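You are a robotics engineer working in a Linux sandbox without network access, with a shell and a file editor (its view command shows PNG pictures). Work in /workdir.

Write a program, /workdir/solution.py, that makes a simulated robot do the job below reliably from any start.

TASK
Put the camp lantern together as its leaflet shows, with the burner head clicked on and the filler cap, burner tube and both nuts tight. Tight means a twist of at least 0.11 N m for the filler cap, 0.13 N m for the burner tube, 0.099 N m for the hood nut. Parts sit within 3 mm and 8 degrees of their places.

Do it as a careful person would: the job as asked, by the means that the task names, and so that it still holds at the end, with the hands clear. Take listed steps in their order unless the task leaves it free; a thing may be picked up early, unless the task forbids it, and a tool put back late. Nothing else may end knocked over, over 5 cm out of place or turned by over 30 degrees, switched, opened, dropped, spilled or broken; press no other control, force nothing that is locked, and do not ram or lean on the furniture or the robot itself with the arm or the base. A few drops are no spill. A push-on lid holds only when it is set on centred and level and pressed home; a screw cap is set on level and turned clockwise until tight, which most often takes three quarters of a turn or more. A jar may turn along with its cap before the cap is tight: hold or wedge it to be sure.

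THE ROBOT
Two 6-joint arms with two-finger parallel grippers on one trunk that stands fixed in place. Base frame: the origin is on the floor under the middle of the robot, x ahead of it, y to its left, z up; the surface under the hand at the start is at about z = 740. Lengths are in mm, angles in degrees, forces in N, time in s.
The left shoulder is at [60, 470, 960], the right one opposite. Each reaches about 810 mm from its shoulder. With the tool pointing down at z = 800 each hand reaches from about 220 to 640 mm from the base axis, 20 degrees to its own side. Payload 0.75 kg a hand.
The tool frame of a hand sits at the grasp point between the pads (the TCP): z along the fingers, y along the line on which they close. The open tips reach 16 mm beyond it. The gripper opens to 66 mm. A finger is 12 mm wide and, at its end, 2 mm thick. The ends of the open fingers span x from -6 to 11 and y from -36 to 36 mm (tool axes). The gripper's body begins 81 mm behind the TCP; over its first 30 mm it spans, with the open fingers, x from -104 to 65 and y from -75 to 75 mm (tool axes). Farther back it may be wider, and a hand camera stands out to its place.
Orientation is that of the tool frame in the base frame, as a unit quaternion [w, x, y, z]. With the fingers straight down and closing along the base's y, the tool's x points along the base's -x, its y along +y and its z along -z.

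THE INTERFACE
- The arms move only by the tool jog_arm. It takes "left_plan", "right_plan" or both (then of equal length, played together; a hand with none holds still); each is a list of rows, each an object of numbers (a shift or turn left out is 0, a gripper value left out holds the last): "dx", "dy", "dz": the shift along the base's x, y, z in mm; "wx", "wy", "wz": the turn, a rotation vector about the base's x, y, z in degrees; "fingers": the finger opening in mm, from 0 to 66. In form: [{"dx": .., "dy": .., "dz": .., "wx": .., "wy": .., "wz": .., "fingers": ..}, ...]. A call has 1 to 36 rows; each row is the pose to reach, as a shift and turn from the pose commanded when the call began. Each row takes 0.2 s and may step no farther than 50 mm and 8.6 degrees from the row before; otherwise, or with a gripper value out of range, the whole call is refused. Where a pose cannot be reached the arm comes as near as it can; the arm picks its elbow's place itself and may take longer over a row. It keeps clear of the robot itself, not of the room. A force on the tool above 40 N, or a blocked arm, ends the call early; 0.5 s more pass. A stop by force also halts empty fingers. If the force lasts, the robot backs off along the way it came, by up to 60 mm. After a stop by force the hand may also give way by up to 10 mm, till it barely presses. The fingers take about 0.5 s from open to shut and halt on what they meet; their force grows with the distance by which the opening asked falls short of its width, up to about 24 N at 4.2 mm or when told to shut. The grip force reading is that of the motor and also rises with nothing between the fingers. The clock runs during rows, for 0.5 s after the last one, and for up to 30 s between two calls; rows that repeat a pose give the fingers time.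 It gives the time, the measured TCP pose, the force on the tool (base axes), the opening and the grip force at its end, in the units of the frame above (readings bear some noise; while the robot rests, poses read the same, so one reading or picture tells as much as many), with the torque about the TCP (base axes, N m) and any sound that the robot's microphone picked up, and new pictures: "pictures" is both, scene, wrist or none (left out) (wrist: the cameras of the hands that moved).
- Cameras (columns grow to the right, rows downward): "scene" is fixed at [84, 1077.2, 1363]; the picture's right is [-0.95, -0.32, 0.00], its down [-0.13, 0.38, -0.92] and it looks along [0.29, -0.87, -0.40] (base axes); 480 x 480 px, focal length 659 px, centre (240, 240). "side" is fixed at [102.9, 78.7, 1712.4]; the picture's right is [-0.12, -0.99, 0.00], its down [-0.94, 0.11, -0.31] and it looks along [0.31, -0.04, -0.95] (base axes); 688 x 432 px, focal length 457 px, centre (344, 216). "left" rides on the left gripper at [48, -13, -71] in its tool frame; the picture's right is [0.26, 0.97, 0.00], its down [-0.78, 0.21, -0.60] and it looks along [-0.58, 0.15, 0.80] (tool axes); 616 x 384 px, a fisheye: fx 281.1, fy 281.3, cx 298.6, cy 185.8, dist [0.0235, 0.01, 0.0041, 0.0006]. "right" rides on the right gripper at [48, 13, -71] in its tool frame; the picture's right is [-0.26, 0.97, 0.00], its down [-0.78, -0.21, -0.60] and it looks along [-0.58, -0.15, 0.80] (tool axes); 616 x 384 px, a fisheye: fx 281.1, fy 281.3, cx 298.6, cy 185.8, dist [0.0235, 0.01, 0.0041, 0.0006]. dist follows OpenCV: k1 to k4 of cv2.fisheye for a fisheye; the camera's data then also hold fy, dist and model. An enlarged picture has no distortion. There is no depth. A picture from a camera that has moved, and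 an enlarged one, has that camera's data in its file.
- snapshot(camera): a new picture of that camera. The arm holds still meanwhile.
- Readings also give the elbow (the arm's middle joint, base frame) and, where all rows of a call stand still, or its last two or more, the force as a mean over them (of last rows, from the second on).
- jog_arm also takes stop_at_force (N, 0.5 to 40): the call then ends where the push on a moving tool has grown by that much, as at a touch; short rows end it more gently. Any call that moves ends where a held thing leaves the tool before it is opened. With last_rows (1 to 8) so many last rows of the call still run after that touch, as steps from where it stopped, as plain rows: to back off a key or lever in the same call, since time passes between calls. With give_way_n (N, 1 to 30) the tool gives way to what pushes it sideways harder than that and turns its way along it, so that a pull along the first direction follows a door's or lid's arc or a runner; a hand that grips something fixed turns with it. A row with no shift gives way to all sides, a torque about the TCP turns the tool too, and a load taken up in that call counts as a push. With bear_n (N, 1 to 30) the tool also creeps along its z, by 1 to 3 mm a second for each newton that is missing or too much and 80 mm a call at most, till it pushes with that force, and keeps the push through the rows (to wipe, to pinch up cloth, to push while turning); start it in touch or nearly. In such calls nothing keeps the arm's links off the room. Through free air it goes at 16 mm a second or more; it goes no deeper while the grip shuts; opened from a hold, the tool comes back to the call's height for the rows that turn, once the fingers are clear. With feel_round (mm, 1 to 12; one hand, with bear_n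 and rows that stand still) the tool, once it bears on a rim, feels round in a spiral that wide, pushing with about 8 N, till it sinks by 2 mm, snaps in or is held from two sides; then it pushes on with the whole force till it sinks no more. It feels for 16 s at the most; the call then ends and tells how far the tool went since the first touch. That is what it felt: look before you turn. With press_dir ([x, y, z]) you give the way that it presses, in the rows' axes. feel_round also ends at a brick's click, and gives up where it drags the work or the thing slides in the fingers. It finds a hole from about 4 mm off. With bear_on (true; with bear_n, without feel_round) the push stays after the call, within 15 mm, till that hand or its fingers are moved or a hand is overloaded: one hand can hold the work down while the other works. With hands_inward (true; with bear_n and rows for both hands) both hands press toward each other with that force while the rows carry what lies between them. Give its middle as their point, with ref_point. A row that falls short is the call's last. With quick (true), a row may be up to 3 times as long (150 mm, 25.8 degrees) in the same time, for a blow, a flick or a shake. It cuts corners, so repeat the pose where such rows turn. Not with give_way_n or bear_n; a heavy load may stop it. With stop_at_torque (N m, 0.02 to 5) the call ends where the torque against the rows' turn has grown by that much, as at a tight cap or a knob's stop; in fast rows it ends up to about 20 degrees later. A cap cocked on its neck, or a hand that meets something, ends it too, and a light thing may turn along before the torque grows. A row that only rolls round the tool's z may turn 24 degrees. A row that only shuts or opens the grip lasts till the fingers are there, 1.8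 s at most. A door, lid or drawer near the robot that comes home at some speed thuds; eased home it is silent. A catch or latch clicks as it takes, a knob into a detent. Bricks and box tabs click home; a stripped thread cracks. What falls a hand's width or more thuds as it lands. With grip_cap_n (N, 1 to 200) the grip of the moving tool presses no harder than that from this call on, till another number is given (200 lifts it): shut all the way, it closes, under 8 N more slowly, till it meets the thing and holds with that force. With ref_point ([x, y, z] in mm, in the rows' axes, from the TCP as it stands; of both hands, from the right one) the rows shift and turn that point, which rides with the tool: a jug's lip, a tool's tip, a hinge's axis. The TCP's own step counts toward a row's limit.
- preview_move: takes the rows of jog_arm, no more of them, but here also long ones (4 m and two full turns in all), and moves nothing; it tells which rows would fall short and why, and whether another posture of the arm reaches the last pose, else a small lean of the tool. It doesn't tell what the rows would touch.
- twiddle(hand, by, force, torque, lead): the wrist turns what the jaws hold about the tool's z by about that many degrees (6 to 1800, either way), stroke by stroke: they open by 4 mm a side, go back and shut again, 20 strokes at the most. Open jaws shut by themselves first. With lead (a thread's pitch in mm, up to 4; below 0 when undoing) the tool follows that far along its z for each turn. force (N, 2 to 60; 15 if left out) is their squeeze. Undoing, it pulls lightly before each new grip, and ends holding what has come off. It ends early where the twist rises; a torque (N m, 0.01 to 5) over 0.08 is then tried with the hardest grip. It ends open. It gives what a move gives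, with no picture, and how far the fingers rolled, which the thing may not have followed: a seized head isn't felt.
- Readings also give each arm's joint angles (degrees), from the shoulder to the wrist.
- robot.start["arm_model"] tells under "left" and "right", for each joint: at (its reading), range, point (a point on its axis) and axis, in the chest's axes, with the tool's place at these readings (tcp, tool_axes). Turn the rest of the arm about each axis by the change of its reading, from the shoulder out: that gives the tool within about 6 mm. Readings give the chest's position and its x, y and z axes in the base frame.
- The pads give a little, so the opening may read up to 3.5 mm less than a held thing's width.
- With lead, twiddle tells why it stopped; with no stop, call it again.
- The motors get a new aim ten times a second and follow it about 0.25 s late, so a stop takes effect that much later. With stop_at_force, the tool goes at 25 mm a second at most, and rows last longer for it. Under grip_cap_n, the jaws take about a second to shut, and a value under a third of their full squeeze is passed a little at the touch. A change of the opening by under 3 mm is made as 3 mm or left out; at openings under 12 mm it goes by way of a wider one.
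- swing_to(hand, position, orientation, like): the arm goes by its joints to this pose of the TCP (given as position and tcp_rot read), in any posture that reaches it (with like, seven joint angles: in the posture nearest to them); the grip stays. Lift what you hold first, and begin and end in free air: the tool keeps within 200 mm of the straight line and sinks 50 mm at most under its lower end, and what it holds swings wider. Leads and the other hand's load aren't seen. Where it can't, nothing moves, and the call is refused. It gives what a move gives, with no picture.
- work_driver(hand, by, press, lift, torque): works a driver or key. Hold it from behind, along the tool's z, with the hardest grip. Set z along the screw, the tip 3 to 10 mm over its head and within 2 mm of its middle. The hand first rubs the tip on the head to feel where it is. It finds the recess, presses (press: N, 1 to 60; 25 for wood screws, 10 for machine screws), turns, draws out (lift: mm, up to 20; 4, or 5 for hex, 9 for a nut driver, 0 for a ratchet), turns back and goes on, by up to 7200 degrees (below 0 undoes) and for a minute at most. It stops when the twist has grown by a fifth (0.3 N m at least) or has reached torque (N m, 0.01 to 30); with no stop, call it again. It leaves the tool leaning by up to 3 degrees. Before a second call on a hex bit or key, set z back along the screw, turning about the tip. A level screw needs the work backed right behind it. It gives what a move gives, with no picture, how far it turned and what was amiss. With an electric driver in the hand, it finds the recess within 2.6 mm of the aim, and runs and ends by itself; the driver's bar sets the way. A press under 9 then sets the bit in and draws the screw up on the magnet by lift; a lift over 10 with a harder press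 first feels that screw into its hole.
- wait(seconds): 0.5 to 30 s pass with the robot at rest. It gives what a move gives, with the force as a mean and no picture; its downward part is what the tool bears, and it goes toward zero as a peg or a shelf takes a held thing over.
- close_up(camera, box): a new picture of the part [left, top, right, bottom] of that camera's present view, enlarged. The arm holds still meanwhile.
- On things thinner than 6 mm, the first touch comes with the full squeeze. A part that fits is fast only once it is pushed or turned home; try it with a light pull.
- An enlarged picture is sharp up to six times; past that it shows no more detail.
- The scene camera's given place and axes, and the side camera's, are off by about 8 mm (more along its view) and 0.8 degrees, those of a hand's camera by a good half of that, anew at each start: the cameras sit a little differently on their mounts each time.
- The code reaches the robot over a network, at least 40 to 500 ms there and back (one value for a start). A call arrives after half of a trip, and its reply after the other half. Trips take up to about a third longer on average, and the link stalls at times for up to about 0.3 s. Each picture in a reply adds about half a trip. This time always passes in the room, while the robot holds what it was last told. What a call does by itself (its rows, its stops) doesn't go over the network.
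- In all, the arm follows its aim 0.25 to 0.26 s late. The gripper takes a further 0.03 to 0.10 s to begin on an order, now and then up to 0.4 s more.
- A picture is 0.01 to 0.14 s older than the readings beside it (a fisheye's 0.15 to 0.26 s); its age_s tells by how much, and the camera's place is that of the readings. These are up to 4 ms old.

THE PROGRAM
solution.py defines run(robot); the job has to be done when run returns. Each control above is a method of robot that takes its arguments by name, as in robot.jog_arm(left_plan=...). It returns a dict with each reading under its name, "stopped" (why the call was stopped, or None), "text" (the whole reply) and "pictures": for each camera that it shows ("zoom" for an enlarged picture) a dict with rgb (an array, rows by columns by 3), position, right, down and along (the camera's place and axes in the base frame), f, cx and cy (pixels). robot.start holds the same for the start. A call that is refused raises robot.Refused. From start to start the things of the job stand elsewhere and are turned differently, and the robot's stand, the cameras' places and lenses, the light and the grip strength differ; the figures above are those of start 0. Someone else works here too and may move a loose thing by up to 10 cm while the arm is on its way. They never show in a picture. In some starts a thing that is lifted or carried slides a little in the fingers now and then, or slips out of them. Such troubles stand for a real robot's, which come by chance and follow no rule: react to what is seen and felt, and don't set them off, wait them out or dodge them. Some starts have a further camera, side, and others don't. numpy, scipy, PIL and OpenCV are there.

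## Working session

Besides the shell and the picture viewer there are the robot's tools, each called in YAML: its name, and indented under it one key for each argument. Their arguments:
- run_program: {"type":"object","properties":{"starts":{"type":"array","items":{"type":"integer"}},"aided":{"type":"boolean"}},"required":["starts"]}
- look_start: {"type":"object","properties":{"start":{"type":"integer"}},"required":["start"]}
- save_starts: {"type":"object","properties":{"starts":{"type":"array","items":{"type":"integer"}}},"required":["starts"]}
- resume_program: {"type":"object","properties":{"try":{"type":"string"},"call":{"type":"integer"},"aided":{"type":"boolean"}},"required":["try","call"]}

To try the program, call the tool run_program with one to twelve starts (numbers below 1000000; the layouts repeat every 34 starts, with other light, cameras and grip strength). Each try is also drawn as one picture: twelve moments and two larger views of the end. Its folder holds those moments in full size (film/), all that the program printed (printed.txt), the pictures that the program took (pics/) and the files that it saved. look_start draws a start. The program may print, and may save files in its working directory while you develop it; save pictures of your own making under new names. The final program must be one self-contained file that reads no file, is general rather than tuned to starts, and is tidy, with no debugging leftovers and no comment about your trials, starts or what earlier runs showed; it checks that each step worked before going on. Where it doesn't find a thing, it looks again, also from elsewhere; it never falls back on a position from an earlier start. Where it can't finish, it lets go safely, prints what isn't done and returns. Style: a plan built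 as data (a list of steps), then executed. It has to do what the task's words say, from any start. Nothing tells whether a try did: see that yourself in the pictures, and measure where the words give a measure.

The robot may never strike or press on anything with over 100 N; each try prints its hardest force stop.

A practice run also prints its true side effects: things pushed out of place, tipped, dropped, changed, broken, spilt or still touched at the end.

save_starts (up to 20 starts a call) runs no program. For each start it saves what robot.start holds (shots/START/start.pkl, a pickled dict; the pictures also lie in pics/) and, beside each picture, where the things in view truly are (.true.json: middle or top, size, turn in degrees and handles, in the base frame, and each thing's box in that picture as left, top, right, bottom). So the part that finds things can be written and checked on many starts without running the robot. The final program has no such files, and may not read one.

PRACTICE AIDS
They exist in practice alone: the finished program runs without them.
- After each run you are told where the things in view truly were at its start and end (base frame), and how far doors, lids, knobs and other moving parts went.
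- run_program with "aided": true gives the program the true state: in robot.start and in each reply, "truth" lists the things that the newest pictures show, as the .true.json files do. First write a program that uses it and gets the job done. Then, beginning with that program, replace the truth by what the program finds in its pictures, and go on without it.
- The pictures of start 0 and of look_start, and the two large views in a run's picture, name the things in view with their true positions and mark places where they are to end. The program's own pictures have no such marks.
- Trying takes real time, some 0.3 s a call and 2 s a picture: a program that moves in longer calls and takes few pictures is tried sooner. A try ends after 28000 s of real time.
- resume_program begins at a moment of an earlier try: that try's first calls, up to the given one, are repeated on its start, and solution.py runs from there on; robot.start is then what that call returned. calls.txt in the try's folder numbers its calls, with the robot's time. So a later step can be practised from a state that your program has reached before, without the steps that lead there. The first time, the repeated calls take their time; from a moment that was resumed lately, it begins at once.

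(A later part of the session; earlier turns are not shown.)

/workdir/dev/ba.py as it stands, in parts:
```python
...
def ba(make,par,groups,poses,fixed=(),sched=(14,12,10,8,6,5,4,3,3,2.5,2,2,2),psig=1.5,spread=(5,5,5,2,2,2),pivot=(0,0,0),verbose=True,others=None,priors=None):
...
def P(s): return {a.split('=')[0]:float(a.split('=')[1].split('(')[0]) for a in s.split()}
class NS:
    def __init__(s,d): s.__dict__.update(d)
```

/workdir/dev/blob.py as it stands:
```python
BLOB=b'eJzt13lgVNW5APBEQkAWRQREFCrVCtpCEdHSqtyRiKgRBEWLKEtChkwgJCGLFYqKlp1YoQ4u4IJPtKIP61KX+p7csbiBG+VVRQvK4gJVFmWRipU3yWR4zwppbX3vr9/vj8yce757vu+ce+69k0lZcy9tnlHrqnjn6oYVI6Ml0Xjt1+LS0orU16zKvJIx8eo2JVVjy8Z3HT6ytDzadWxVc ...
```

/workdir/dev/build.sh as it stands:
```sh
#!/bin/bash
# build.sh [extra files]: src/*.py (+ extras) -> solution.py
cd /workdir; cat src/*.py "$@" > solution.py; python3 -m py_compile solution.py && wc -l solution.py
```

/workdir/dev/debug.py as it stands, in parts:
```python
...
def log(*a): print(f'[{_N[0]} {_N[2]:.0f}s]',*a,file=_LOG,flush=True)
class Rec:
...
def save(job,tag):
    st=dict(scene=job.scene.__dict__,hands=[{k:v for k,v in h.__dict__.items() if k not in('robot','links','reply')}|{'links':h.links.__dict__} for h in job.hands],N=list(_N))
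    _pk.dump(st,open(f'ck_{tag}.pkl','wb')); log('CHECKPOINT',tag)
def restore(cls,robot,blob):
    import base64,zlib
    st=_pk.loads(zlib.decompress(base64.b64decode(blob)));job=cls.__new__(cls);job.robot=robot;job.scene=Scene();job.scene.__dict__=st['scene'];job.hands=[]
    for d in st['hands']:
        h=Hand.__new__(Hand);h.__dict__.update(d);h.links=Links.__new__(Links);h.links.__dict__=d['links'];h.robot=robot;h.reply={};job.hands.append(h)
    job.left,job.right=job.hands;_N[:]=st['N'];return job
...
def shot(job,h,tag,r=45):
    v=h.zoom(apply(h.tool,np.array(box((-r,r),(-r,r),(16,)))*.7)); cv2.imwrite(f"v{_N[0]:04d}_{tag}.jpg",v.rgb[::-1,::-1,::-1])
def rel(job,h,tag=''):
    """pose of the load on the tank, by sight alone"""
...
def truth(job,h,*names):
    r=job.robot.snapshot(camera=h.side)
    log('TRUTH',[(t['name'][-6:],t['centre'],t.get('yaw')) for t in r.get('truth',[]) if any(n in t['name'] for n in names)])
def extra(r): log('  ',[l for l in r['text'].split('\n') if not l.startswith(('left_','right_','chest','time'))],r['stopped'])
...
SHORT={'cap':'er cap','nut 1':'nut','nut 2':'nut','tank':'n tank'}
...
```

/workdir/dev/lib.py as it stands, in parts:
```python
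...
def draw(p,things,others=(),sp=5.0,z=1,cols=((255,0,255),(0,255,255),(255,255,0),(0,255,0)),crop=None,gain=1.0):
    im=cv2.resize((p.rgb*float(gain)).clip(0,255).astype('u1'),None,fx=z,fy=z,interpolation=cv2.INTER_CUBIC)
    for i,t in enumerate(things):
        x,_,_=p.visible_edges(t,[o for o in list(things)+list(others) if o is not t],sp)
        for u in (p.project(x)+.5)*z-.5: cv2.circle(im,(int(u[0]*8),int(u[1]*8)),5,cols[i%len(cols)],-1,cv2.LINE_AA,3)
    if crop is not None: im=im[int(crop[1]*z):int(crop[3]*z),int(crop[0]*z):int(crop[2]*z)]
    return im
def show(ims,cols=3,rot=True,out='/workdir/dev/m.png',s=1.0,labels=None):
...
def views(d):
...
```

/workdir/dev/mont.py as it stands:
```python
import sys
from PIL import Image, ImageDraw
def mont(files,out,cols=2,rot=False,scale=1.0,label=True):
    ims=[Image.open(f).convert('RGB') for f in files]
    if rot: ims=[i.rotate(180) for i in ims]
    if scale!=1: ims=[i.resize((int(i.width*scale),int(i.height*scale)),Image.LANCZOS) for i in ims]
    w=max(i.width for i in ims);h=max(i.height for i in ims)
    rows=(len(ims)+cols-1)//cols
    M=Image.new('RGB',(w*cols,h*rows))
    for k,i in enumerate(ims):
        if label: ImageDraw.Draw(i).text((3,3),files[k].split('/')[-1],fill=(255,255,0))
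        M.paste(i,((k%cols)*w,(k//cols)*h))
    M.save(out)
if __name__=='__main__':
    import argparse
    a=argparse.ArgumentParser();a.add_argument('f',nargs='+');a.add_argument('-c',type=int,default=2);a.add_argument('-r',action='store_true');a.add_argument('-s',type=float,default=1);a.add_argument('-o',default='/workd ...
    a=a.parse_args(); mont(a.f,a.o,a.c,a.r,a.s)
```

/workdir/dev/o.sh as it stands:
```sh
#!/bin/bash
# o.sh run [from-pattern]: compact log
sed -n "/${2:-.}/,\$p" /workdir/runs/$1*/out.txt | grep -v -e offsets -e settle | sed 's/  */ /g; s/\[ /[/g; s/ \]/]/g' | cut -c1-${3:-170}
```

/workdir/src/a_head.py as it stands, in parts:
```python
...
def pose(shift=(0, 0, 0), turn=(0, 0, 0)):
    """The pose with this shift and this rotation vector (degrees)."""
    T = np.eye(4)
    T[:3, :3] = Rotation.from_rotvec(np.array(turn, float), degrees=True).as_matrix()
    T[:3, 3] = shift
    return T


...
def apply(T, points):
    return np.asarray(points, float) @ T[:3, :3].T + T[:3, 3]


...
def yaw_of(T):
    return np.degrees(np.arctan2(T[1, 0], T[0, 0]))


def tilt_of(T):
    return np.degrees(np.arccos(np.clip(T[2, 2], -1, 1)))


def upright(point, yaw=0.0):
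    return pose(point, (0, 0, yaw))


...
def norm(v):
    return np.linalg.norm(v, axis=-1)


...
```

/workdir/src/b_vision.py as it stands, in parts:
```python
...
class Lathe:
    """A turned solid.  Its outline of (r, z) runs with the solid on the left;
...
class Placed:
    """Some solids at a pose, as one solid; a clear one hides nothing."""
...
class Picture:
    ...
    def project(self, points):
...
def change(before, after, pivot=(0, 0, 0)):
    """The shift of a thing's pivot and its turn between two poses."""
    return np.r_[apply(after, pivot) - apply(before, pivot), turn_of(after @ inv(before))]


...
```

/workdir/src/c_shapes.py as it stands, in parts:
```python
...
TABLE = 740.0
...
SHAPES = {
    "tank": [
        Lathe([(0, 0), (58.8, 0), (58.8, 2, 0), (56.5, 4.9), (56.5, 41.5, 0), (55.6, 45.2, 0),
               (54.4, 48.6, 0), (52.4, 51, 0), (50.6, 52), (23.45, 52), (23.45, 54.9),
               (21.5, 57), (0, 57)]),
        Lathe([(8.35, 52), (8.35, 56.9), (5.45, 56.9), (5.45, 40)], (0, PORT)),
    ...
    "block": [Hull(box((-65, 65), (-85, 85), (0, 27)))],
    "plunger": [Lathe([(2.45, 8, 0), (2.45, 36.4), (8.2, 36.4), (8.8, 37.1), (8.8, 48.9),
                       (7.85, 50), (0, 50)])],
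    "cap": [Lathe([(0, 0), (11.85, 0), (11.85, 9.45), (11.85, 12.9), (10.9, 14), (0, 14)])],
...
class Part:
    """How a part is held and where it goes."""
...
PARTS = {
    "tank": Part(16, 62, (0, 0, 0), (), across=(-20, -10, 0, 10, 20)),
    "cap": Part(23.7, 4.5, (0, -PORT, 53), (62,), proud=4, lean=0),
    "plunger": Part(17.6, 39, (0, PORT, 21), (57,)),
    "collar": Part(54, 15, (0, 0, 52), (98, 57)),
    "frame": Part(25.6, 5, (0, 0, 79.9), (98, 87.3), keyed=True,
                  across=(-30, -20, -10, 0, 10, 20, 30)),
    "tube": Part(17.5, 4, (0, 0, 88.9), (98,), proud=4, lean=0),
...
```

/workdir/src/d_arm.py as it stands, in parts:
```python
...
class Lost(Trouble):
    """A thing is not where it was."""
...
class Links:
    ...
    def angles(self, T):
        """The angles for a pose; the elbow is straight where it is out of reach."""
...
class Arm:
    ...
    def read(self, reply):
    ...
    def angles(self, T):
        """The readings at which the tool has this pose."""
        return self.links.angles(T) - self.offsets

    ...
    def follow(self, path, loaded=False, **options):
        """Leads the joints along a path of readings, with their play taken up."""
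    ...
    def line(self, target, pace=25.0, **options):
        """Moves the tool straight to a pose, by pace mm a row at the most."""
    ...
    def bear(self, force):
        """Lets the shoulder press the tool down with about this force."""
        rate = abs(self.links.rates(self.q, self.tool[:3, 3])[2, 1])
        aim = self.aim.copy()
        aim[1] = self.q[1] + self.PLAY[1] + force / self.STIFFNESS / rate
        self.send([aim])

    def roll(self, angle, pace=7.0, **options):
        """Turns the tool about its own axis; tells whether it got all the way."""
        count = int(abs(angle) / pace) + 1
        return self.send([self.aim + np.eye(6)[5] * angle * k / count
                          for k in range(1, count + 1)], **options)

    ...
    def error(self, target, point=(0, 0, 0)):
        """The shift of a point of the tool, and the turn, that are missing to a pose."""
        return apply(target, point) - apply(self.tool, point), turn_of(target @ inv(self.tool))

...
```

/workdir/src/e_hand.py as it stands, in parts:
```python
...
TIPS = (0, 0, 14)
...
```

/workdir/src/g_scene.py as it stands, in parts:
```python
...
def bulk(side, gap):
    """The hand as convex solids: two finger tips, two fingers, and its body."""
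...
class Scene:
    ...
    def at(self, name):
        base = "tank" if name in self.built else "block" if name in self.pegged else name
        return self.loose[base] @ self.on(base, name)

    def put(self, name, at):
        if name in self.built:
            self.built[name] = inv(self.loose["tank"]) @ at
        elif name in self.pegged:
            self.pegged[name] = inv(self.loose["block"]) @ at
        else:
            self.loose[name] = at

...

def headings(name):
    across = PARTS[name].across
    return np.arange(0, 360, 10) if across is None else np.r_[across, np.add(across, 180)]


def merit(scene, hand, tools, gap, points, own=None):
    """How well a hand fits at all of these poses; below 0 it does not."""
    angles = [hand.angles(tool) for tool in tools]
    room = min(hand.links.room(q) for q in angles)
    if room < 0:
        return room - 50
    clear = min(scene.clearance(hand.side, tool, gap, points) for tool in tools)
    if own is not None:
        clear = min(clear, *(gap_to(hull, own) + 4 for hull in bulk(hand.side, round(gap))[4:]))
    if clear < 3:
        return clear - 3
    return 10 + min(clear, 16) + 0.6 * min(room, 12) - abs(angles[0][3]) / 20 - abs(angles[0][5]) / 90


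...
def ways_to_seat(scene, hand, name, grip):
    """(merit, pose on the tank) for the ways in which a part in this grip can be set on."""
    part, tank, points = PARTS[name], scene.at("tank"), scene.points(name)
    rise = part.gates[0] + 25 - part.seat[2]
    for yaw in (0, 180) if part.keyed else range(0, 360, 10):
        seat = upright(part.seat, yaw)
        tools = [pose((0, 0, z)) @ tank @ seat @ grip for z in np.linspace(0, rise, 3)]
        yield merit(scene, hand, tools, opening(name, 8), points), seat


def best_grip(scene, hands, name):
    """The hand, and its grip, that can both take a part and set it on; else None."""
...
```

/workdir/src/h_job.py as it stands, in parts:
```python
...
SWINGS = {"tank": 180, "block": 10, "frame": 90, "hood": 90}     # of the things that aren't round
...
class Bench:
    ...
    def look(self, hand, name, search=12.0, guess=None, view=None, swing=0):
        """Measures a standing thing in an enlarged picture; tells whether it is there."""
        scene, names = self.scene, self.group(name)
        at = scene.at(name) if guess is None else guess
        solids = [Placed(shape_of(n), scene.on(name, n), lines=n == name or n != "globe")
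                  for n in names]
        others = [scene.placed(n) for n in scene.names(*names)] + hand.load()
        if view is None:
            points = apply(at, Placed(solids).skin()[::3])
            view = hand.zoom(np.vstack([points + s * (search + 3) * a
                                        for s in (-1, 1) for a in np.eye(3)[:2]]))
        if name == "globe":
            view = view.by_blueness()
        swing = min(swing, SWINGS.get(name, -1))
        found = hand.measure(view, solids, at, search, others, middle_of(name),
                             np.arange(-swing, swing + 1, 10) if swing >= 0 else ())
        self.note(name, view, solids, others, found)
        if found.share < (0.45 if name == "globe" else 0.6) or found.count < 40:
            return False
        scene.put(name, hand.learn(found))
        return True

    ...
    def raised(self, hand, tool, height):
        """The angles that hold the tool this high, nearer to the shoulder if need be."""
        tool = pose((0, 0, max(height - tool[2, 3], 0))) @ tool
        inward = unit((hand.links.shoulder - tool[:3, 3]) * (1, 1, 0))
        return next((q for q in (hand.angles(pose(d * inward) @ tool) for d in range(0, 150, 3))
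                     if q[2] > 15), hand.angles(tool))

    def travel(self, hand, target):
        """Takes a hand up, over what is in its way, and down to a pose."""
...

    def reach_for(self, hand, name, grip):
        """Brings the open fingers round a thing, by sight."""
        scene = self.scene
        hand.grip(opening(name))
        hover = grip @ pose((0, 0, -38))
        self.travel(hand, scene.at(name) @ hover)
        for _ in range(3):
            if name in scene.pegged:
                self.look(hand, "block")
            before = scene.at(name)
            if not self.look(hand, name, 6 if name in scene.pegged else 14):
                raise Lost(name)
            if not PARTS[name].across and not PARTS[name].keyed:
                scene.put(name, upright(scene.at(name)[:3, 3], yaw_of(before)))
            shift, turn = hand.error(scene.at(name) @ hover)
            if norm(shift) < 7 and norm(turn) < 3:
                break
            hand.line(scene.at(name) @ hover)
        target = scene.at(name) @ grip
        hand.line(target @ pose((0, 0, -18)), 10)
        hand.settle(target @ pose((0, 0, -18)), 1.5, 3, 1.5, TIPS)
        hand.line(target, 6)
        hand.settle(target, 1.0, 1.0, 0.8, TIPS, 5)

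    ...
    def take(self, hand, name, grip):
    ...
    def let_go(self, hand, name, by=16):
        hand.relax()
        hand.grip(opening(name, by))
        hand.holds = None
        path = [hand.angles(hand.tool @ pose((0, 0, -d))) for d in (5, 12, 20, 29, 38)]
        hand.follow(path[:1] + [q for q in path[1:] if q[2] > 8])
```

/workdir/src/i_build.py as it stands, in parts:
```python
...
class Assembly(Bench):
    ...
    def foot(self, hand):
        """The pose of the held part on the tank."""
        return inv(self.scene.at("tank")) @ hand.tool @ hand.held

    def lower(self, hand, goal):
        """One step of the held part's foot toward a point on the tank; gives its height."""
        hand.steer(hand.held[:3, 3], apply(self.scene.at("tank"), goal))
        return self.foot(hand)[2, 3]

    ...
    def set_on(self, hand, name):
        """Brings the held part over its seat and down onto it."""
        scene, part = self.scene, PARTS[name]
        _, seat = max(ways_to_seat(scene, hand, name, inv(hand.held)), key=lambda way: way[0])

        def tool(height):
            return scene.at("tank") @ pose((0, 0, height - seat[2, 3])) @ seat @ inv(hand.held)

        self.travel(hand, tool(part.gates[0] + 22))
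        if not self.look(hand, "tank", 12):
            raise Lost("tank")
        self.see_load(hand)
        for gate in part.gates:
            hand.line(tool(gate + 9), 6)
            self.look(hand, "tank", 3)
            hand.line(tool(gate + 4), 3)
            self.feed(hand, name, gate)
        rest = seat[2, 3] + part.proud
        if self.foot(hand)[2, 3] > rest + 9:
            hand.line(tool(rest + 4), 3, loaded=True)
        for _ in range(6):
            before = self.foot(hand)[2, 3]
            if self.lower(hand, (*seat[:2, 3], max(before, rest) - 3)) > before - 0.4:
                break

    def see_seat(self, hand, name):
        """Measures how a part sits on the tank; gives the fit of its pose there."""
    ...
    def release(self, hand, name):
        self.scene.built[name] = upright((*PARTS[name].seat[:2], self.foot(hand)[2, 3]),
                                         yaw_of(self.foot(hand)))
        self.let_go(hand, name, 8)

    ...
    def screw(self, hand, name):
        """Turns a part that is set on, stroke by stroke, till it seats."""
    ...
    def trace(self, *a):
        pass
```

View /workdir/dev/m.png

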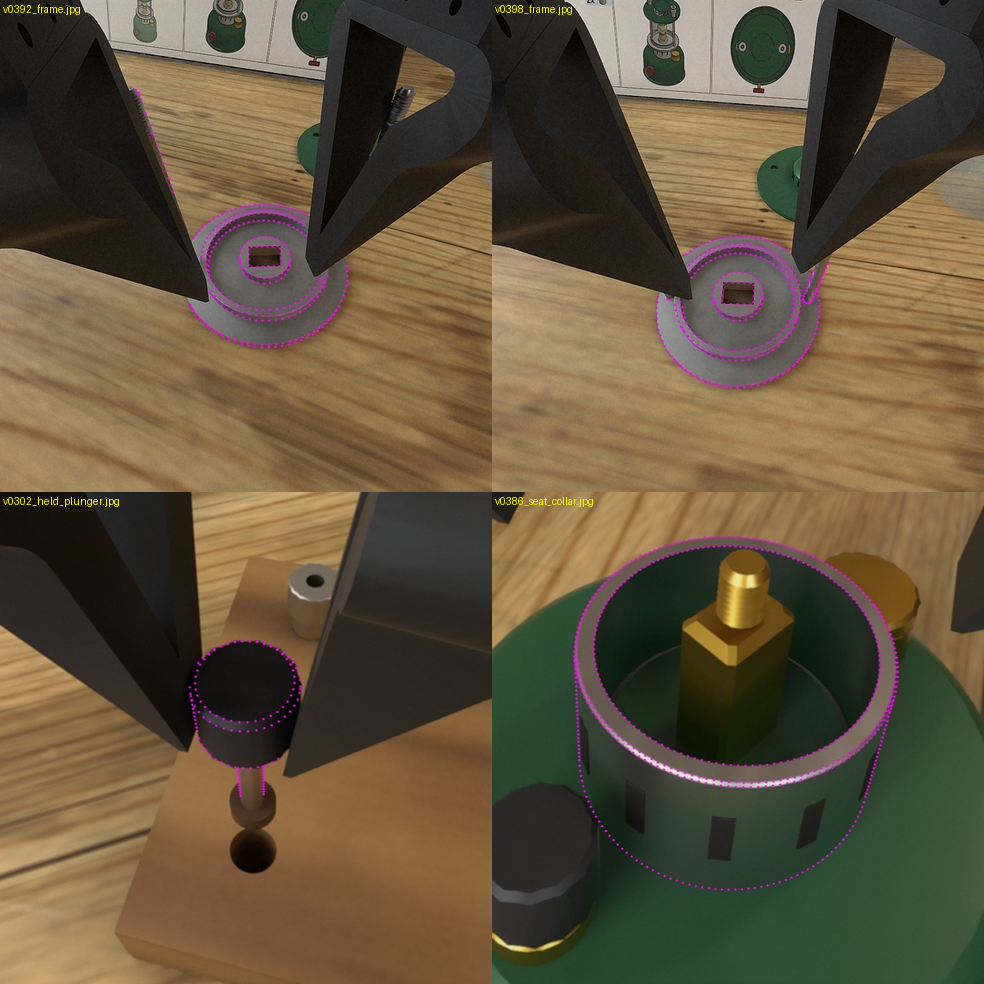

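```bash
cd /workdir; cat dev/ba.py | head -70; cat dev/lib.py | head -40
```

```text
from lib import *
from scipy.spatial import cKDTree
def ba(make,par,groups,poses,fixed=(),sched=(14,12,10,8,6,5,4,3,3,2.5,2,2,2),psig=1.5,spread=(5,5,5,2,2,2),pivot=(0,0,0),verbose=True,others=None,priors=None):
    par=dict(par); par0=dict(par); free=[k for k in par if k not in fixed]; poses=[p.copy() for p in poses]
    starts=[p@pose(pivot) for p in (priors or poses)]
    n=len(free); N=n+6*len(groups)
    for reach in sched:
        S=make(par); Sp=[make({**par,k:par[k]+1e-3}) for k in free]
        Js=[];Os=[];Ws=[]
        for gi,g in enumerate(groups):
            at=poses[gi]; here=at@pose(pivot)
            for v in g:
                th=Placed(S(v) if callable(S) else S,at); x,t,_=v.visible_edges(th,others[gi] if others else ())
                if len(x)==0: continue
                step=5.0/v.scale(at[:3,3])
                px,nr=v.across(x,t); off,w=nearest_edges(v,px,nr,reach)
                J=np.zeros((len(x),N))
                for j,s2 in enumerate(Sp):
                    e=np.vstack(Placed(s2(v) if callable(s2) else s2,at).outlines(v.eye,step)); d,i=cKDTree(np.c_[e[:,:3],0.01*abs(e[:,3:6])]).query(np.c_[x,0.01*abs(t)])
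                    J[:,j]=np.where(d<0.02,((v.project(e[i,:3])-px)*nr).sum(1)/1e-3,0)
                pull=np.stack([((v.project(x+0.01*a)-px)*nr).sum(1) for a in here[:3,:3].T],1)/0.01
                J[:,n+6*gi:n+6*gi+6]=np.c_[pull,np.radians(np.cross(apply(inv(at),x)-pivot,pull))]
                Js.append(J);Os.append(off);Ws.append(w)
        J=np.vstack(Js);o=np.concatenate(Os);w0=np.concatenate(Ws)
        off=[np.array([par[k]-par0[k] for k in free])]
        for s,p in zip(starts,poses):
            D=inv(s)@p@pose(pivot); off.append(np.r_[D[:3,3],turn_of(D)])
        off=np.concatenate(off); K=np.diag(1/np.r_[[psig]*n,list(spread)*len(groups)]**2); m=np.zeros(N)
        for _ in range(4):
            w=w0/(1+((o-J@m)/(0.35*reach))**2)/(1.2*reach)**2
            H=J.T*w@J+K; m=np.linalg.solve(H,J.T*w@o-K@off)
        for j,k in enumerate(free): par[k]+=m[j]
        for gi in range(len(groups)):
            q=m[n+6*gi:n+6*gi+6]; poses[gi]=poses[gi]@pose(pivot)@pose(q[:3],q[3:])@pose(np.negative(pivot))
    sd=np.sqrt(np.diag(np.linalg.inv(H)))
    if verbose:
        print('share %.2f'%np.mean(w0*(abs(o-J@m)<1.5)),' '.join(f'{k}={par[k]:.2f}'+(f'({sd[j]:.2f})' if sd[j]>.08 else '') for j,k in enumerate(free)))
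    return par,poses
def P(s): return {a.split('=')[0]:float(a.split('=')[1].split('(')[0]) for a in s.split()}
class NS:
    def __init__(s,d): s.__dict__.update(d)
import sys,pickle,json,glob,os
sys.path.insert(0,'/workdir/dev')
for _f in sorted(glob.glob('/workdir/src/*.py')): exec(compile(open(_f).read(),_f,'exec'))
np.set_printoptions(suppress=True,linewidth=200,precision=2)
def load(run):
    d=glob.glob(f'/workdir/runs/{run:03d}_*')[0]
    L=pickle.load(open(d+'/log.pkl','rb'))
    for l in L:
        if 'png' in l: l['pic']['rgb']=cv2.imdecode(l['png'],1)
    return L
def draw(p,things,others=(),sp=5.0,z=1,cols=((255,0,255),(0,255,255),(255,255,0),(0,255,0)),crop=None,gain=1.0):
    im=cv2.resize((p.rgb*float(gain)).clip(0,255).astype('u1'),None,fx=z,fy=z,interpolation=cv2.INTER_CUBIC)
    for i,t in enumerate(things):
        x,_,_=p.visible_edges(t,[o for o in list(things)+list(others) if o is not t],sp)
        for u in (p.project(x)+.5)*z-.5: cv2.circle(im,(int(u[0]*8),int(u[1]*8)),5,cols[i%len(cols)],-1,cv2.LINE_AA,3)
    if crop is not None: im=im[int(crop[1]*z):int(crop[3]*z),int(crop[0]*z):int(crop[2]*z)]
    return im
def show(ims,cols=3,rot=True,out='/workdir/dev/m.png',s=1.0,labels=None):
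    h=max(i.shape[0] for i in ims);w=max(i.shape[1] for i in ims)
    M=np.zeros((h*((len(ims)+cols-1)//cols),w*cols,3),'u1')
    for k,i in enumerate(ims):
        i=np.ascontiguousarray(i[::-1,::-1] if rot else i)
        if labels: cv2.putText(i,str(labels[k]),(4,22),0,0.7,(255,255,0),2)
        M[k//cols*h:k//cols*h+i.shape[0],k%cols*w:k%cols*w+i.shape[1]]=i
    if s!=1: M=cv2.resize(M,None,fx=s,fy=s,interpolation=cv2.INTER_AREA)
    cv2.imwrite(out,M[...,::-1])
def rays(p,uv):
    uv=np.asarray(uv,float)
    return unit(np.concatenate([(uv-p.centre)/p.f,np.ones(uv.shape[:-1]+(1,))],-1))@p.at[:3,:3].T
def views(d):
    out=[]
    d=d if isinstance(d,str) else glob.glob(f'/workdir/runs/{d:03d}_*')[0]
    f=open(d+'/views.pkl','rb')
    while True:
        try: v=pickle.load(f)
        except EOFError: break
        p=Picture(dict(rgb=cv2.imdecode(v['png'],1),f=v['f'][0],fy=v['f'][1],cx=v['centre'][0]+.5,cy=v['centre'][1]+.5,dist=v['dist']),v['at'])
        p.__dict__.update({k:x for k,x in v.items() if k not in('png','f','centre','dist','at')})
        if 'gap' in v: p.screens=[Placed(finger_bodies(v['gap']),v['tool'])]
        out.append(p)
```

```bash
cd /workdir/dev; cat > s6.py <<'E'
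from ba import *
V=[v for v in views(31) if 'plunger' in v.tag]
print([(v.tag,v.call) for v in V])
def make(p):
    p=NS(p)
    return [Lathe([(0,0),(p.a-0.8,0),(p.a,0.8),(p.a,p.h),(p.r,p.h),(p.r,36.4),(8.2,36.4),(8.8,37.1),(8.8,48.9),(7.85,50),(0,50)])]
G=[[v] for v in V if 'held' in v.tag]
par,ps=ba(make,P('a=5.1 h=6 r=2.45'),G,[g[0].found for g in G],spread=(.3,.3,.3,1.5,1.5,.1),pivot=(0,0,43))
ims=[]
for g,p in zip(G,ps):
    v=g[0]; c=v.project(apply(p,(0,0,15))); ims.append(draw(v,[Placed(make(par),p)],z=2,crop=(c[0]-100,c[1]-120,c[0]+100,c[1]+100),gain=1.6))
    print(change(v.found,p,(0,0,43)))
show(ims,2)
E
python3 s6.py
```

```text
[('plunger', 296), ('held plunger', 302), ('held plunger', 307), ('seat plunger', 333)]
share 0.79 a=4.96 h=5.63(0.36) r=2.47
[ 0.06 -0.   -0.02 -0.2  -0.43  0.01]
[ 0.   -0.06  0.02 -0.66  0.1  -0.  ]
```

View /workdir/dev/m.png

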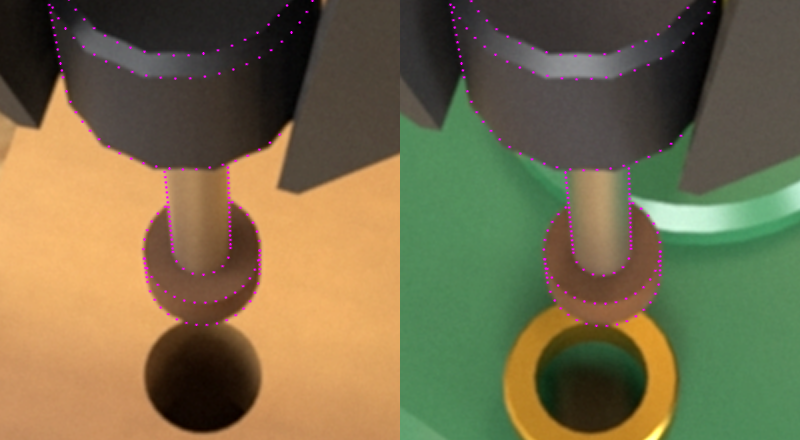

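```bash
cd /workdir; python3 - <<'E'
p='/workdir/src/c_shapes.py'; s=open(p).read()
s=s.replace('''    "plunger": [Lathe([(2.45, 8, 0), (2.45, 36.4), (8.2, 36.4), (8.8, 37.1), (8.8, 48.9),
                       (7.85, 50), (0, 50)])],''','''    "plunger": [Lathe([(0, 0), (4.2, 0), (5, 0.8), (5, 5.6), (2.47, 5.6), (2.47, 36.4), (8.2, 36.4),
                       (8.8, 37.1), (8.8, 48.9), (7.85, 50), (0, 50)])],''')
s=s.replace('''    "frame": Part(25.6, 5, (0, 0, 79.9), (98, 87.3), keyed=True,
                  across=(-30, -20, -10, 0, 10, 20, 30)),''','''    "frame": Part(25.6, 5, (0, 0, 79.9), (98, 87.3), keyed=True, across=(70, 80, 90, 100, 110)),''')
s=s.replace('(0, 0, 52), (98, 57))','(0, 0, 52), (57,))')
open(p,'w').write(s)
p='/workdir/src/g_scene.py'; s=open(p).read()
s=s.replace("bulk(hand.side, round(gap))[4:]))","bulk(hand.side, round(gap))[2:]))")
s=s.replace("rise = part.gates[0] + 25 - part.seat[2]","rise = hover_of(name) - part.seat[2]")
s=s.replace('''def headings(name):''','''def hover_of(name):
    """The height on the tank from which a part comes straight down onto its seat."""
    return max(PARTS[name].gates[0], 92 * (PARTS[name].seat[1] == 0)) + 22


def headings(name):''')
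open(p,'w').write(s)
p='/workdir/src/i_build.py'; s=open(p).read()
s=s.replace("tool(part.gates[0] + 22))","tool(hover_of(name)))")
open(p,'w').write(s)
p='/workdir/src/h_job.py'; s=open(p).read()
old=s[s.index("        self.travel(hand, scene.at(name) @ hover)"):s.index("        target = scene.at(name) @ grip\n")]
new='''        above = pose((0, 0, max(TABLE + 112 - apply(scene.at(name) @ hover, TIPS)[2], 0)))
        self.travel(hand, hand.links.pose(self.raised(hand, above @ scene.at(name) @ hover, 0)
                                          + hand.offsets))
        self.see_again(hand, name, 20)
        self.travel(hand, scene.at(name) @ hover)
        for _ in range(3):
            self.see_again(hand, name, 8)
            shift, turn = hand.error(scene.at(name) @ hover)
            if norm(shift) < 7 and norm(turn) < 3:
                break
            hand.line(scene.at(name) @ hover)
'''
s=s.replace(old,new)
s=s.replace('''    def reach_for(self''','''    def see_again(self, hand, name, search):
        """Measures a thing that is about to be taken."""
        scene = self.scene
        if name in scene.pegged and self.look(hand, "block", search):
            search = 5
        before = scene.at(name)
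        if not self.look(hand, name, search, swing=10):
            raise Lost(name)
        if name not in SWINGS:
            scene.put(name, upright(scene.at(name)[:3, 3], yaw_of(before)))

    def reach_for(self''')
open(p,'w').write(s)
E
cat > dev/x4.py <<'E'
def tighten(job,hand,name,n=6,step=5):
    hand.bear(6)
    q=hand.q[5]
    for k in range(n):
        hand.roll(step,2); hand.read(job.robot.wait(seconds=0.5)); job.trace(hand,name,hand.q[5]-q)
def step(job,name):
    log('=========',name)
    hand,grip=best_grip(job.scene,job.hands,name); log('grip',hand.side,'lean',180-tilt_of(grip))
    job.take(hand,name,grip); save(job,'has_'+name)
    job.set_on(hand,name); save(job,'on_'+name)
    if name in('cap','tube','nut 1','nut 2'):
        job.screw(hand,name); save(job,'seated_'+name); tighten(job,hand,name)
        job.scene.built[name]=pose(PARTS[name].seat); job.let_go(hand,name,8)
    else: job.release(hand,name)
    job.see_seat(hand,name); truth(job,hand,SHORT.get(name,name),'tank'); save(job,'done_'+name)
def run(robot):
    robot=Rec(robot); job=restore(Assembly,robot,BLOB)
    try:
        for name in ('frame','tube'): step(job,name)
    except Exception: log(_tb.format_exc()); print(_tb.format_exc()[-300:])
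E
python3 dev/ck.py 031_start1 done_collar; dev/build.sh dev/debug.py dev/blob.py dev/x4.py
```

```text
031_start1 call 387
1640 solution.py
```

resume_program:
  try: "031_start1"
  call: 387
  aided: true

```text
start 1: the program ran to its end; ended at 591 s after 63 calls; force stops 0; side effects: none; picture: runs/032_start1/film.png
truly, at the start (base frame, mm): pump plunger middle [414.0, 252.0, 770.0], turned -123.0 degrees; slotted collar middle [618.0, 252.0, 754.0], turned -97.0 degrees; lantern frame middle [461.0, -133.0, 782.0], turned -63.0 degrees; hard mantle middle [558.0, 97.0, 754.0], turned -71.0 degrees; glass globe middle [596.0, -284.0, 774.0], turned -98.0 degrees; lantern hood middle [589.0, -169.0, 748.0], turned -103.0 degrees; filler cap middle [383.0, 203.0, 774.0], turned -123.0 degrees; burner tube middle [352.0, 154.0, 781.0], turned -123.0 degrees; burner head middle [416.0, 113.0, 774.0], turned -123.0 degrees; hood nut middle [478.0, 211.0, 777.0], turned -123.0 degrees; hood nut middle [447.0, 162.0, 777.0], turned -123.0 degrees; drilled parts block middle [415.0, 183.0, 757.0], turned -123.0 degrees; lantern tank middle [523.0, 0.0, 789.0], turned -90.0 degrees
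truly, at the end (base frame, mm): pump plunger middle [310.0, 84.0, 786.0], turned 154.0 degrees; slotted collar middle [292.0, 46.0, 806.0], turned -165.0 degrees; lantern frame middle [292.0, 47.0, 862.0], turned -116.0 degrees; hard mantle middle [558.0, 97.0, 754.0], turned -71.0 degrees; glass globe middle [596.0, -284.0, 774.0], turned -98.0 degrees; lantern hood middle [589.0, -169.0, 748.0], turned -103.0 degrees; filler cap middle [275.0, 10.0, 800.0], turned 175.0 degrees; burner tube middle [352.0, 154.0, 781.0], turned -123.0 degrees; burner head middle [416.0, 113.0, 774.0], turned -123.0 degrees; hood nut middle [478.0, 211.0, 777.0], turned -123.0 degrees; hood nut middle [447.0, 162.0, 777.0], turned -123.0 degrees; lantern tank middle [286.0, 50.0, 789.0], turned -115.0 degrees; drilled parts block middle [415.0, 183.0, 757.0], turned -123.0 degrees; lantern leaflet middle [790.0, 52.0, 873.0], turned -88.0 degrees
, line 1336, in take
    self.reach_for(hand, name, grip)
    ~~~~~~~~~~~~~~^^^^^^^^^^^^^^^^^^
  File "solution.py", line 1314, in reach_for
    self.see_again(hand, name, 20)
    ~~~~~~~~~~~~~~^^^^^^^^^^^^^^^^
  File "solution.py", line 1302, in see_again
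    raise Lost(name)
<run_path>.Lost: tube
```

```bash
cd /workdir; dev/o.sh 032 . 150 | grep -v -e 'grip [0-9]' -e 'look tank' -e 'look block'
```

```text
[387 509s] ========= frame
[387 509s] grip right lean 0.0
[392 521s] look frame share 0.87 n 898 at [461.87 -132.57 741.16] 26.4 step [6.83 4.68 1.16 -0.1 -0.41 0.79]
[395 525s] look frame share 0.88 n 864 at [460.42 -133.22 739.59] 26.3 step [-0.08 -0.01 -0.41 -0.05 -0.05 -0.01]
[401 534s] look held frame share 0.85 n 626 at [458.4 -134.67 762.7] 26.1 step 
[401 534s] held frame [0.21 0.15 16.12] [0.07 0.03 -57.3]
[401 534s] CHECKPOINT has_frame
[406 542s] look held frame share 0.66 n 593 at [288.01 43.86 860.1] -27.3 step 
[406 542s] held frame [-0.01 0.21 16.57] [0.3 1.52 -57.28]
[411 549s] to [0. 0. 101.] -> [0.4 1.3 101.5] tilt [0.2 -0.1] yaw 0.1 Fz -0.8
[412 550s] to [0. 0. 100.] -> [0.3 -0.6 98.7] tilt [0.1 0.2] yaw -0.0 Fz -0.6
[413 551s] to [0. 0. 99.] -> [0.2 -0.1 98.8] tilt [0.1 0.2] yaw -0.0 Fz 0.4
[414 552s] to [0. 0. 98.] -> [0.1 -0.1 98.4] tilt [0.1 0.2] yaw -0.0 Fz -0.4
[415 553s] to [0. 0. 97.] -> [0.3 0.5 96.8] tilt [0.1 0.] yaw 0.1 Fz 0.2
[416 554s] to [0. 0. 96.] -> [0.3 0.5 96.6] tilt [0.1 0.] yaw 0.1 Fz -0.3
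[417 555s] to [0. 0. 94.5] -> [0.3 1. 95.8] tilt [0.1 -0.1] yaw 0.1 Fz 1.3
[418 556s] to [0. 0. 93.] -> [0.1 0.3 95.4] tilt [0.1 0.2] yaw 0.1 Fz 1.8
[419 557s] to [0. 0. 92.5] -> [-0.2 -0.9 93.3] tilt [0.2 0.4] yaw 0.1 Fz -0.6
[424 563s] to [0. 0. 90.3] -> [0.2 0.5 91.7] tilt [-0.2 -0.2] yaw -0.0 Fz 1.7
[425 564s] to [0. 0. 89.3] -> [-0. 0.9 90.6] tilt [-0.2 -0.2] yaw -0.0 Fz 2.0
[426 565s] to [0. 0. 88.3] -> [-0.1 -1. 86.3] tilt [-0.2 0.1] yaw -0.0 Fz -0.4
[427 566s] to [0. 0. 87.3] -> [-0. -1.1 87.1] tilt [-0.2 0.3] yaw 0.1 Fz 0.0
[428 567s] to [0. 0. 86.3] -> [0.1 -0. 86.5] tilt [-0.2 0.1] yaw 0.1 Fz -0.7
[429 568s] to [0. 0. 85.3] -> [-0. 0.4 85.8] tilt [-0.2 -0.] yaw 0.1 Fz 1.6
[430 569s] to [0. 0. 83.8] -> [-0.1 0.9 85.5] tilt [-0.2 -0.1] yaw 0.1 Fz 3.0
[431 570s] to [0. 0. 82.3] -> [0.3 1. 85.2] tilt [-0.2 -0.1] yaw 0.1 Fz 2.7
[432 571s] to [0. 0. 81.8] -> [0.4 1.1 84.7] tilt [-0.3 -0.2] yaw 0.2 Fz 7.2
[433 572s] to [0. 0. 81.8] -> [0.4 0.3 84.6] tilt [-0.3 0.1] yaw 0.1 Fz 0.3
[434 573s] to [1.2 0. 81.8] -> [0.4 0.2 84.5] tilt [-0.3 0.2] yaw 0.1 Fz 4.1
[435 574s] to [1.2 0. 81.8] -> [0.4 0.1 84.3] tilt [-0.3 0.2] yaw 0.1 Fz 5.5
[436 575s] to [0. 0. 81.3] -> [0.3 0.1 84.2] tilt [-0.1 0.2] yaw 0.1 Fz 3.3
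[436 575s] CHECKPOINT on_frame
[443 582s] look seat frame share 0.81 n 885 at [291.8 47.27 821.16] -26.4 step 
[443 582s] SEAT frame [-0.66 -0.62 81.16] tilt [0.16 -0.04] yaw -0.6 share 0.81
[444 582s] TRUTH [(' frame', [292.0, 47.0, 862.0], -116.0), ('n tank', [286.0, 50.0, 789.0], -115.0)]
[444 582s] CHECKPOINT done_frame
[444 582s] ========= tube
[444 582s] grip left lean 0.0
[450 591s] look tube share 0.57 n 338 at [346.9 150.03 767.03] -33.0 step [-0.11 -0.02 0.03 -0.03 0.02 -0.02]
[450 591s] Traceback (most recent call last):
 File "solution.py", line 1639, in run
 for name in ('frame','tube'): step(job,name)
 ~~~~^^^^^^^^^^
 File "solution.py", line 1629, in step
 job.take(hand,name,grip); save(job,'has_'+name)
 ~~~~~~~~^^^^^^^^^^^^^^^^
 File "solution.py", line 1336, in take
 self.reach_for(hand, name, grip)
 ~~~~~~~~~~~~~~^^^^^^^^^^^^^^^^^^
 File "solution.py", line 1314, in reach_for
 self.see_again(hand, name, 20)
 ~~~~~~~~~~~~~~^^^^^^^^^^^^^^^^
 File "solution.py", line 1302, in see_again
 raise Lost(name)
<run_path>.Lost: tube
```

```bash
cd /workdir/dev; cat > s6.py <<'E'
from ba import *
V=[v for v in views(32) if v.tag in('tube',)]
v=V[0]; c=v.project(apply(v.found,(0,0,14)))
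crop=(c[0]-150,c[1]-150,c[0]+150,c[1]+150)
W=[v for v in views(32) if v.tag=='seat frame'][0]
show([draw(v,[],z=2,crop=crop),draw(v,[Placed(SHAPES['tube'],v.found)],z=2,crop=crop),draw(W,[Placed(SHAPES['frame'],W.found)])],3)
E
python3 s6.py
```

```text
(no output)
```

View /workdir/dev/m.png

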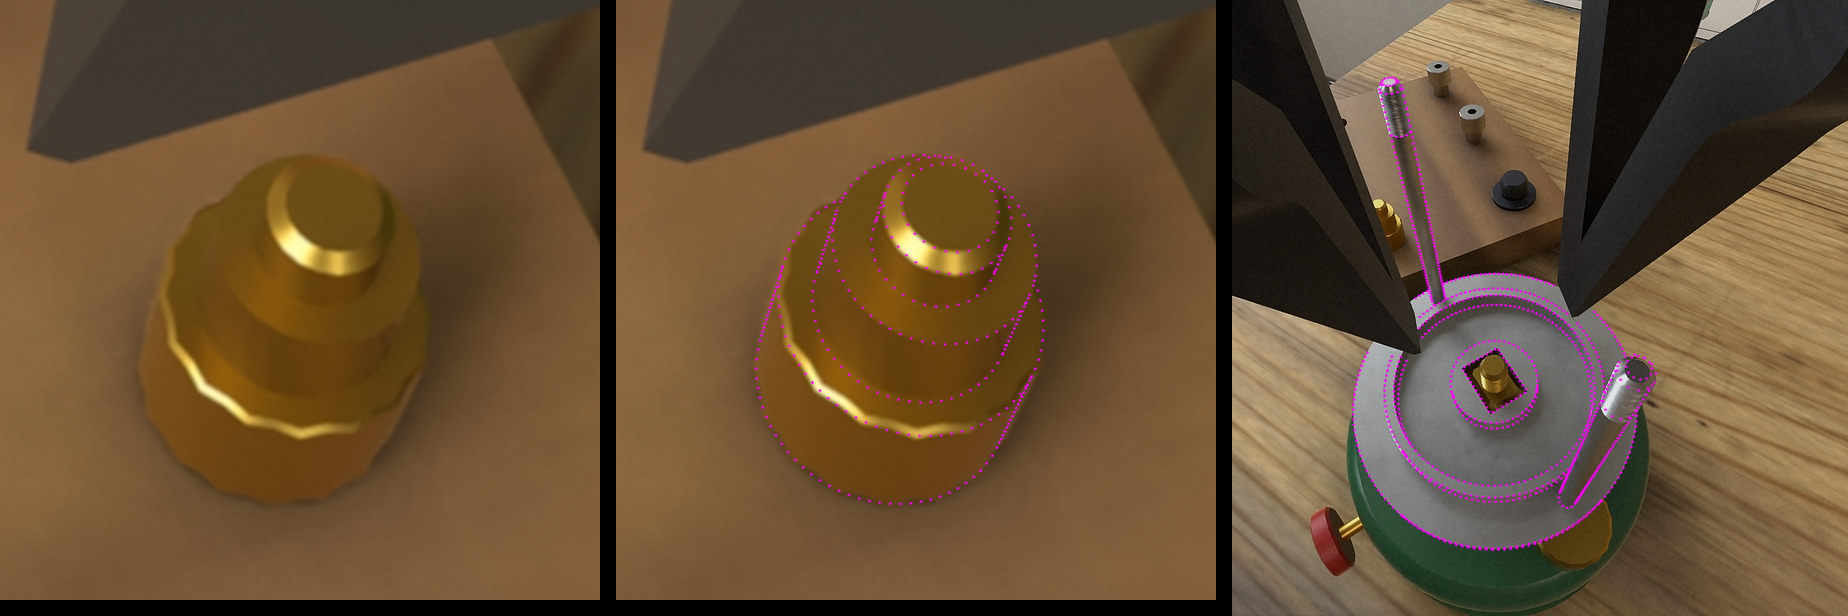

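```bash
cd /workdir; python3 - <<'E'
p='/workdir/src/h_job.py'; s=open(p).read()
s=s.replace('''        if found.share < (0.45 if name == "globe" else 0.6) or found.count < 40:''','''        enough = 0.4 if name == "globe" or name in scene.pegged else 0.5 if guess is None else 0.6
        if found.share < enough or found.count < 40:''')
open(p,'w').write(s)
E
cat > dev/x4.py <<'E'
def tighten(job,hand,name,n=6,step=5):
    hand.bear(6)
    q=hand.q[5]
    for k in range(n):
        hand.roll(step,2); hand.read(job.robot.wait(seconds=0.5)); job.trace(hand,name,hand.q[5]-q); 
def step(job,name):
    log('=========',name)
    hand,grip=best_grip(job.scene,job.hands,name); log('grip',hand.side,'lean',180-tilt_of(grip))
    job.take(hand,name,grip); save(job,'has_'+name)
    job.set_on(hand,name); save(job,'on_'+name)
    if name in('cap','tube','nut 1','nut 2'):
        job.screw(hand,name); save(job,'seated_'+name); tighten(job,hand,name,4 if name=='tube' else 6)
        job.scene.built[name]=pose(PARTS[name].seat); job.let_go(hand,name,8)
    else:
        if name=='head':
            for f in (8,12,16,20,25,30):
                job.lower(hand,(0,0,job.foot(hand)[2,3]-f/1.2)); extra(hand.reply)
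                if 'click' in hand.reply['text']: log(list(hand.reply)); break
            rel(job,hand)
        job.release(hand,name)
    job.see_seat(hand,name); truth(job,hand,SHORT.get(name,name),'tank'); save(job,'done_'+name)
def run(robot):
    robot=Rec(robot); job=restore(Assembly,robot,BLOB)
    for name in ('frame','tube','head','mantle','globe','hood','nut 1','nut 2'):
        try: step(job,name)
        except Exception:
            log(_tb.format_exc()); print(name,_tb.format_exc()[-100:])
            h=[h for h in job.hands if not h.resting][-1]; shot(job,h,'fail')
            if h.holds or name in('frame','tube'): break
            h.follow([h.angles(pose((0,0,z))@h.tool) for z in(10,30,50)])
E
dev/build.sh dev/debug.py dev/blob.py dev/x4.py
```

```text
1651 solution.py
```

resume_program:
  try: "031_start1"
  call: 387
  aided: true

```text
start 1: the program ran to its end; ended at 596 s after 66 calls; force stops 1, the hardest at 40 N; side effects: none; picture: runs/033_start1/film.png
truly, at the start (base frame, mm): pump plunger middle [414.0, 252.0, 770.0], turned -123.0 degrees; slotted collar middle [618.0, 252.0, 754.0], turned -97.0 degrees; lantern frame middle [461.0, -133.0, 782.0], turned -63.0 degrees; hard mantle middle [558.0, 97.0, 754.0], turned -71.0 degrees; glass globe middle [596.0, -284.0, 774.0], turned -98.0 degrees; lantern hood middle [589.0, -169.0, 748.0], turned -103.0 degrees; filler cap middle [383.0, 203.0, 774.0], turned -123.0 degrees; burner tube middle [352.0, 154.0, 781.0], turned -123.0 degrees; burner head middle [416.0, 113.0, 774.0], turned -123.0 degrees; hood nut middle [478.0, 211.0, 777.0], turned -123.0 degrees; hood nut middle [447.0, 162.0, 777.0], turned -123.0 degrees; drilled parts block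 middle [415.0, 183.0, 757.0], turned -123.0 degrees; lantern tank middle [523.0, 0.0, 789.0], turned -90.0 degrees
truly, at the end (base frame, mm): pump plunger middle [310.0, 84.0, 786.0], turned 154.0 degrees; slotted collar middle [293.0, 47.0, 806.0], turned -165.0 degrees; lantern frame middle [293.0, 48.0, 862.0], turned -117.0 degrees; hard mantle middle [558.0, 97.0, 754.0], turned -71.0 degrees; glass globe middle [596.0, -284.0, 774.0], turned -98.0 degrees; lantern hood middle [589.0, -169.0, 748.0], turned -103.0 degrees; filler cap middle [275.0, 11.0, 800.0], turned 175.0 degrees; burner tube middle [352.0, 154.0, 781.0], turned -123.0 degrees; burner head middle [416.0, 113.0, 774.0], turned -123.0 degrees; hood nut middle [478.0, 211.0, 777.0], turned -123.0 degrees; hood nut middle [447.0, 162.0, 777.0], turned -123.0 degrees; lantern tank middle [287.0, 51.0, 789.0], turned -115.0 degrees; drilled parts block middle [415.0, 183.0, 757.0], turned -123.0 degrees; lantern leaflet middle [790.0, 52.0, 873.0], turned -88.0 degrees
tube nd.side + " hand was stopped on its way")
<run_path>.Trouble: the right hand was stopped on its way
```

```bash
cd /workdir; dev/o.sh 033 '= tube' 130 | grep -v -e 'grip [0-9]' -e 'look tank' -e 'look block' -e CHECKP -e 'look held' -e 'look seat' | awk '/ to \[/{k++; if(k%2) next} {print}' | sed "s/TRUTH//; s/\.0,/,/g; s/\.0\]/]/g"
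```

```text
[444 583s] ========= tube
[444 583s] grip left lean 0.0
[450 592s] look tube share 0.57 n 340 at [346.99 149.94 766.98] -33.0 step [-0.26 0.32 -0.02 -0.02 -0. 0.01]
[451 594s] stopped jog_arm stopped in row 6 (right hand): the force on the tool passed its limit at 40 N (the readings are from af
[451 594s] Traceback (most recent call last):
 File "solution.py", line 1646, in run
 try: step(job,name)
 ~~~~^^^^^^^^^^
 File "solution.py", line 1630, in step
 job.take(hand,name,grip); save(job,'has_'+name)
 ~~~~~~~~^^^^^^^^^^^^^^^^
 File "solution.py", line 1337, in take
 self.reach_for(hand, name, grip)
 ~~~~~~~~~~~~~~^^^^^^^^^^^^^^^^^^
 File "solution.py", line 1316, in reach_for
 self.travel(hand, scene.at(name) @ hover)
 ~~~~~~~~~~~^^^^^^^^^^^^^^^^^^^^^^^^^^^^^^
 File "solution.py", line 1262, in travel
 self.rest(other)
 ~~~~~~~~~^^^^^^^
 File "solution.py", line 1289, in rest
 self.travel(hand, mirrored(hand, *REST))
 ~~~~~~~~~~~^^^^^^^^^^^^^^^^^^^^^^^^^^^^^
 File "solution.py", line 1286, in travel
 raise Trouble("the " + hand.side + " hand was stopped on its way")
<run_path>.Trouble: the right hand was stopped on its way
```

```bash
cd /workdir; grep -A22 -e '--- 451' runs/033*/replies.txt | grep -v -e chest -e elbow| cut -c1-200; grep -A18 -e '--- 449' runs/033*/replies.txt | grep -e position -e angles; ls runs/033*/film; python3 dev/mont.py $(ls runs/033*/film/* | tail -4) -c 4 -s 0.8
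```

```text
--- 451 jog_arm {'right_plan': 23}
time: 594.5
left_position: [360.9, 189.4, 889.5]
left_tcp_rot: [0.009, 0.595, 0.804, 0.016]
left_contact_force: [-2.5, 4.1, 3.4]
left_torque: [-1.02, -0.33, -0.09]
left_finger_gap: 34.0
left_grip_force: 0.1
left_joint angles: [43.9, 16.8, 0.0, 101.2, -2.3, 61.3, -28.0]
right_position: [308.2, 16.6, 867.9]
right_tcp_rot: [-0.052, -0.374, 0.925, -0.029]
right_contact_force: [-5.0, -11.7, -5.3]
right_torque: [-0.23, 0.43, -0.23]
right_finger_gap: 33.7
right_grip_force: 0.1
right_joint angles: [62.5, 51.3, 0.0, 45.3, 1.4, 90.1, 18.3]
right joints allow a turn about the tool's z of: [150.0, -190.0]
stops so far: 1, the hardest at 40 N
stopped in row 6 (right hand): the force on the tool passed its limit at 40 N (the readings are from after the stop) (hand on the other arm); the commanded pose is now the measured one
left_position: [367.5, 195.7, 899.6]
left_joint angles: [42.8, 15.3, 0.0, 101.3, -2.4, 61.4, -26.5]
right_position: [302.0, 39.4, 878.0]
right_joint angles: [64.0, 51.4, 0.0, 43.1, 1.7, 87.5, 21.3]
00_509s.png
01_509s.png
02_540s.png
03_540s.png
04_540s.png
05_540s.png
06_569s.png
07_569s.png
08_569s.png
09_569s.png
10_596s.png
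11_596s.png
```

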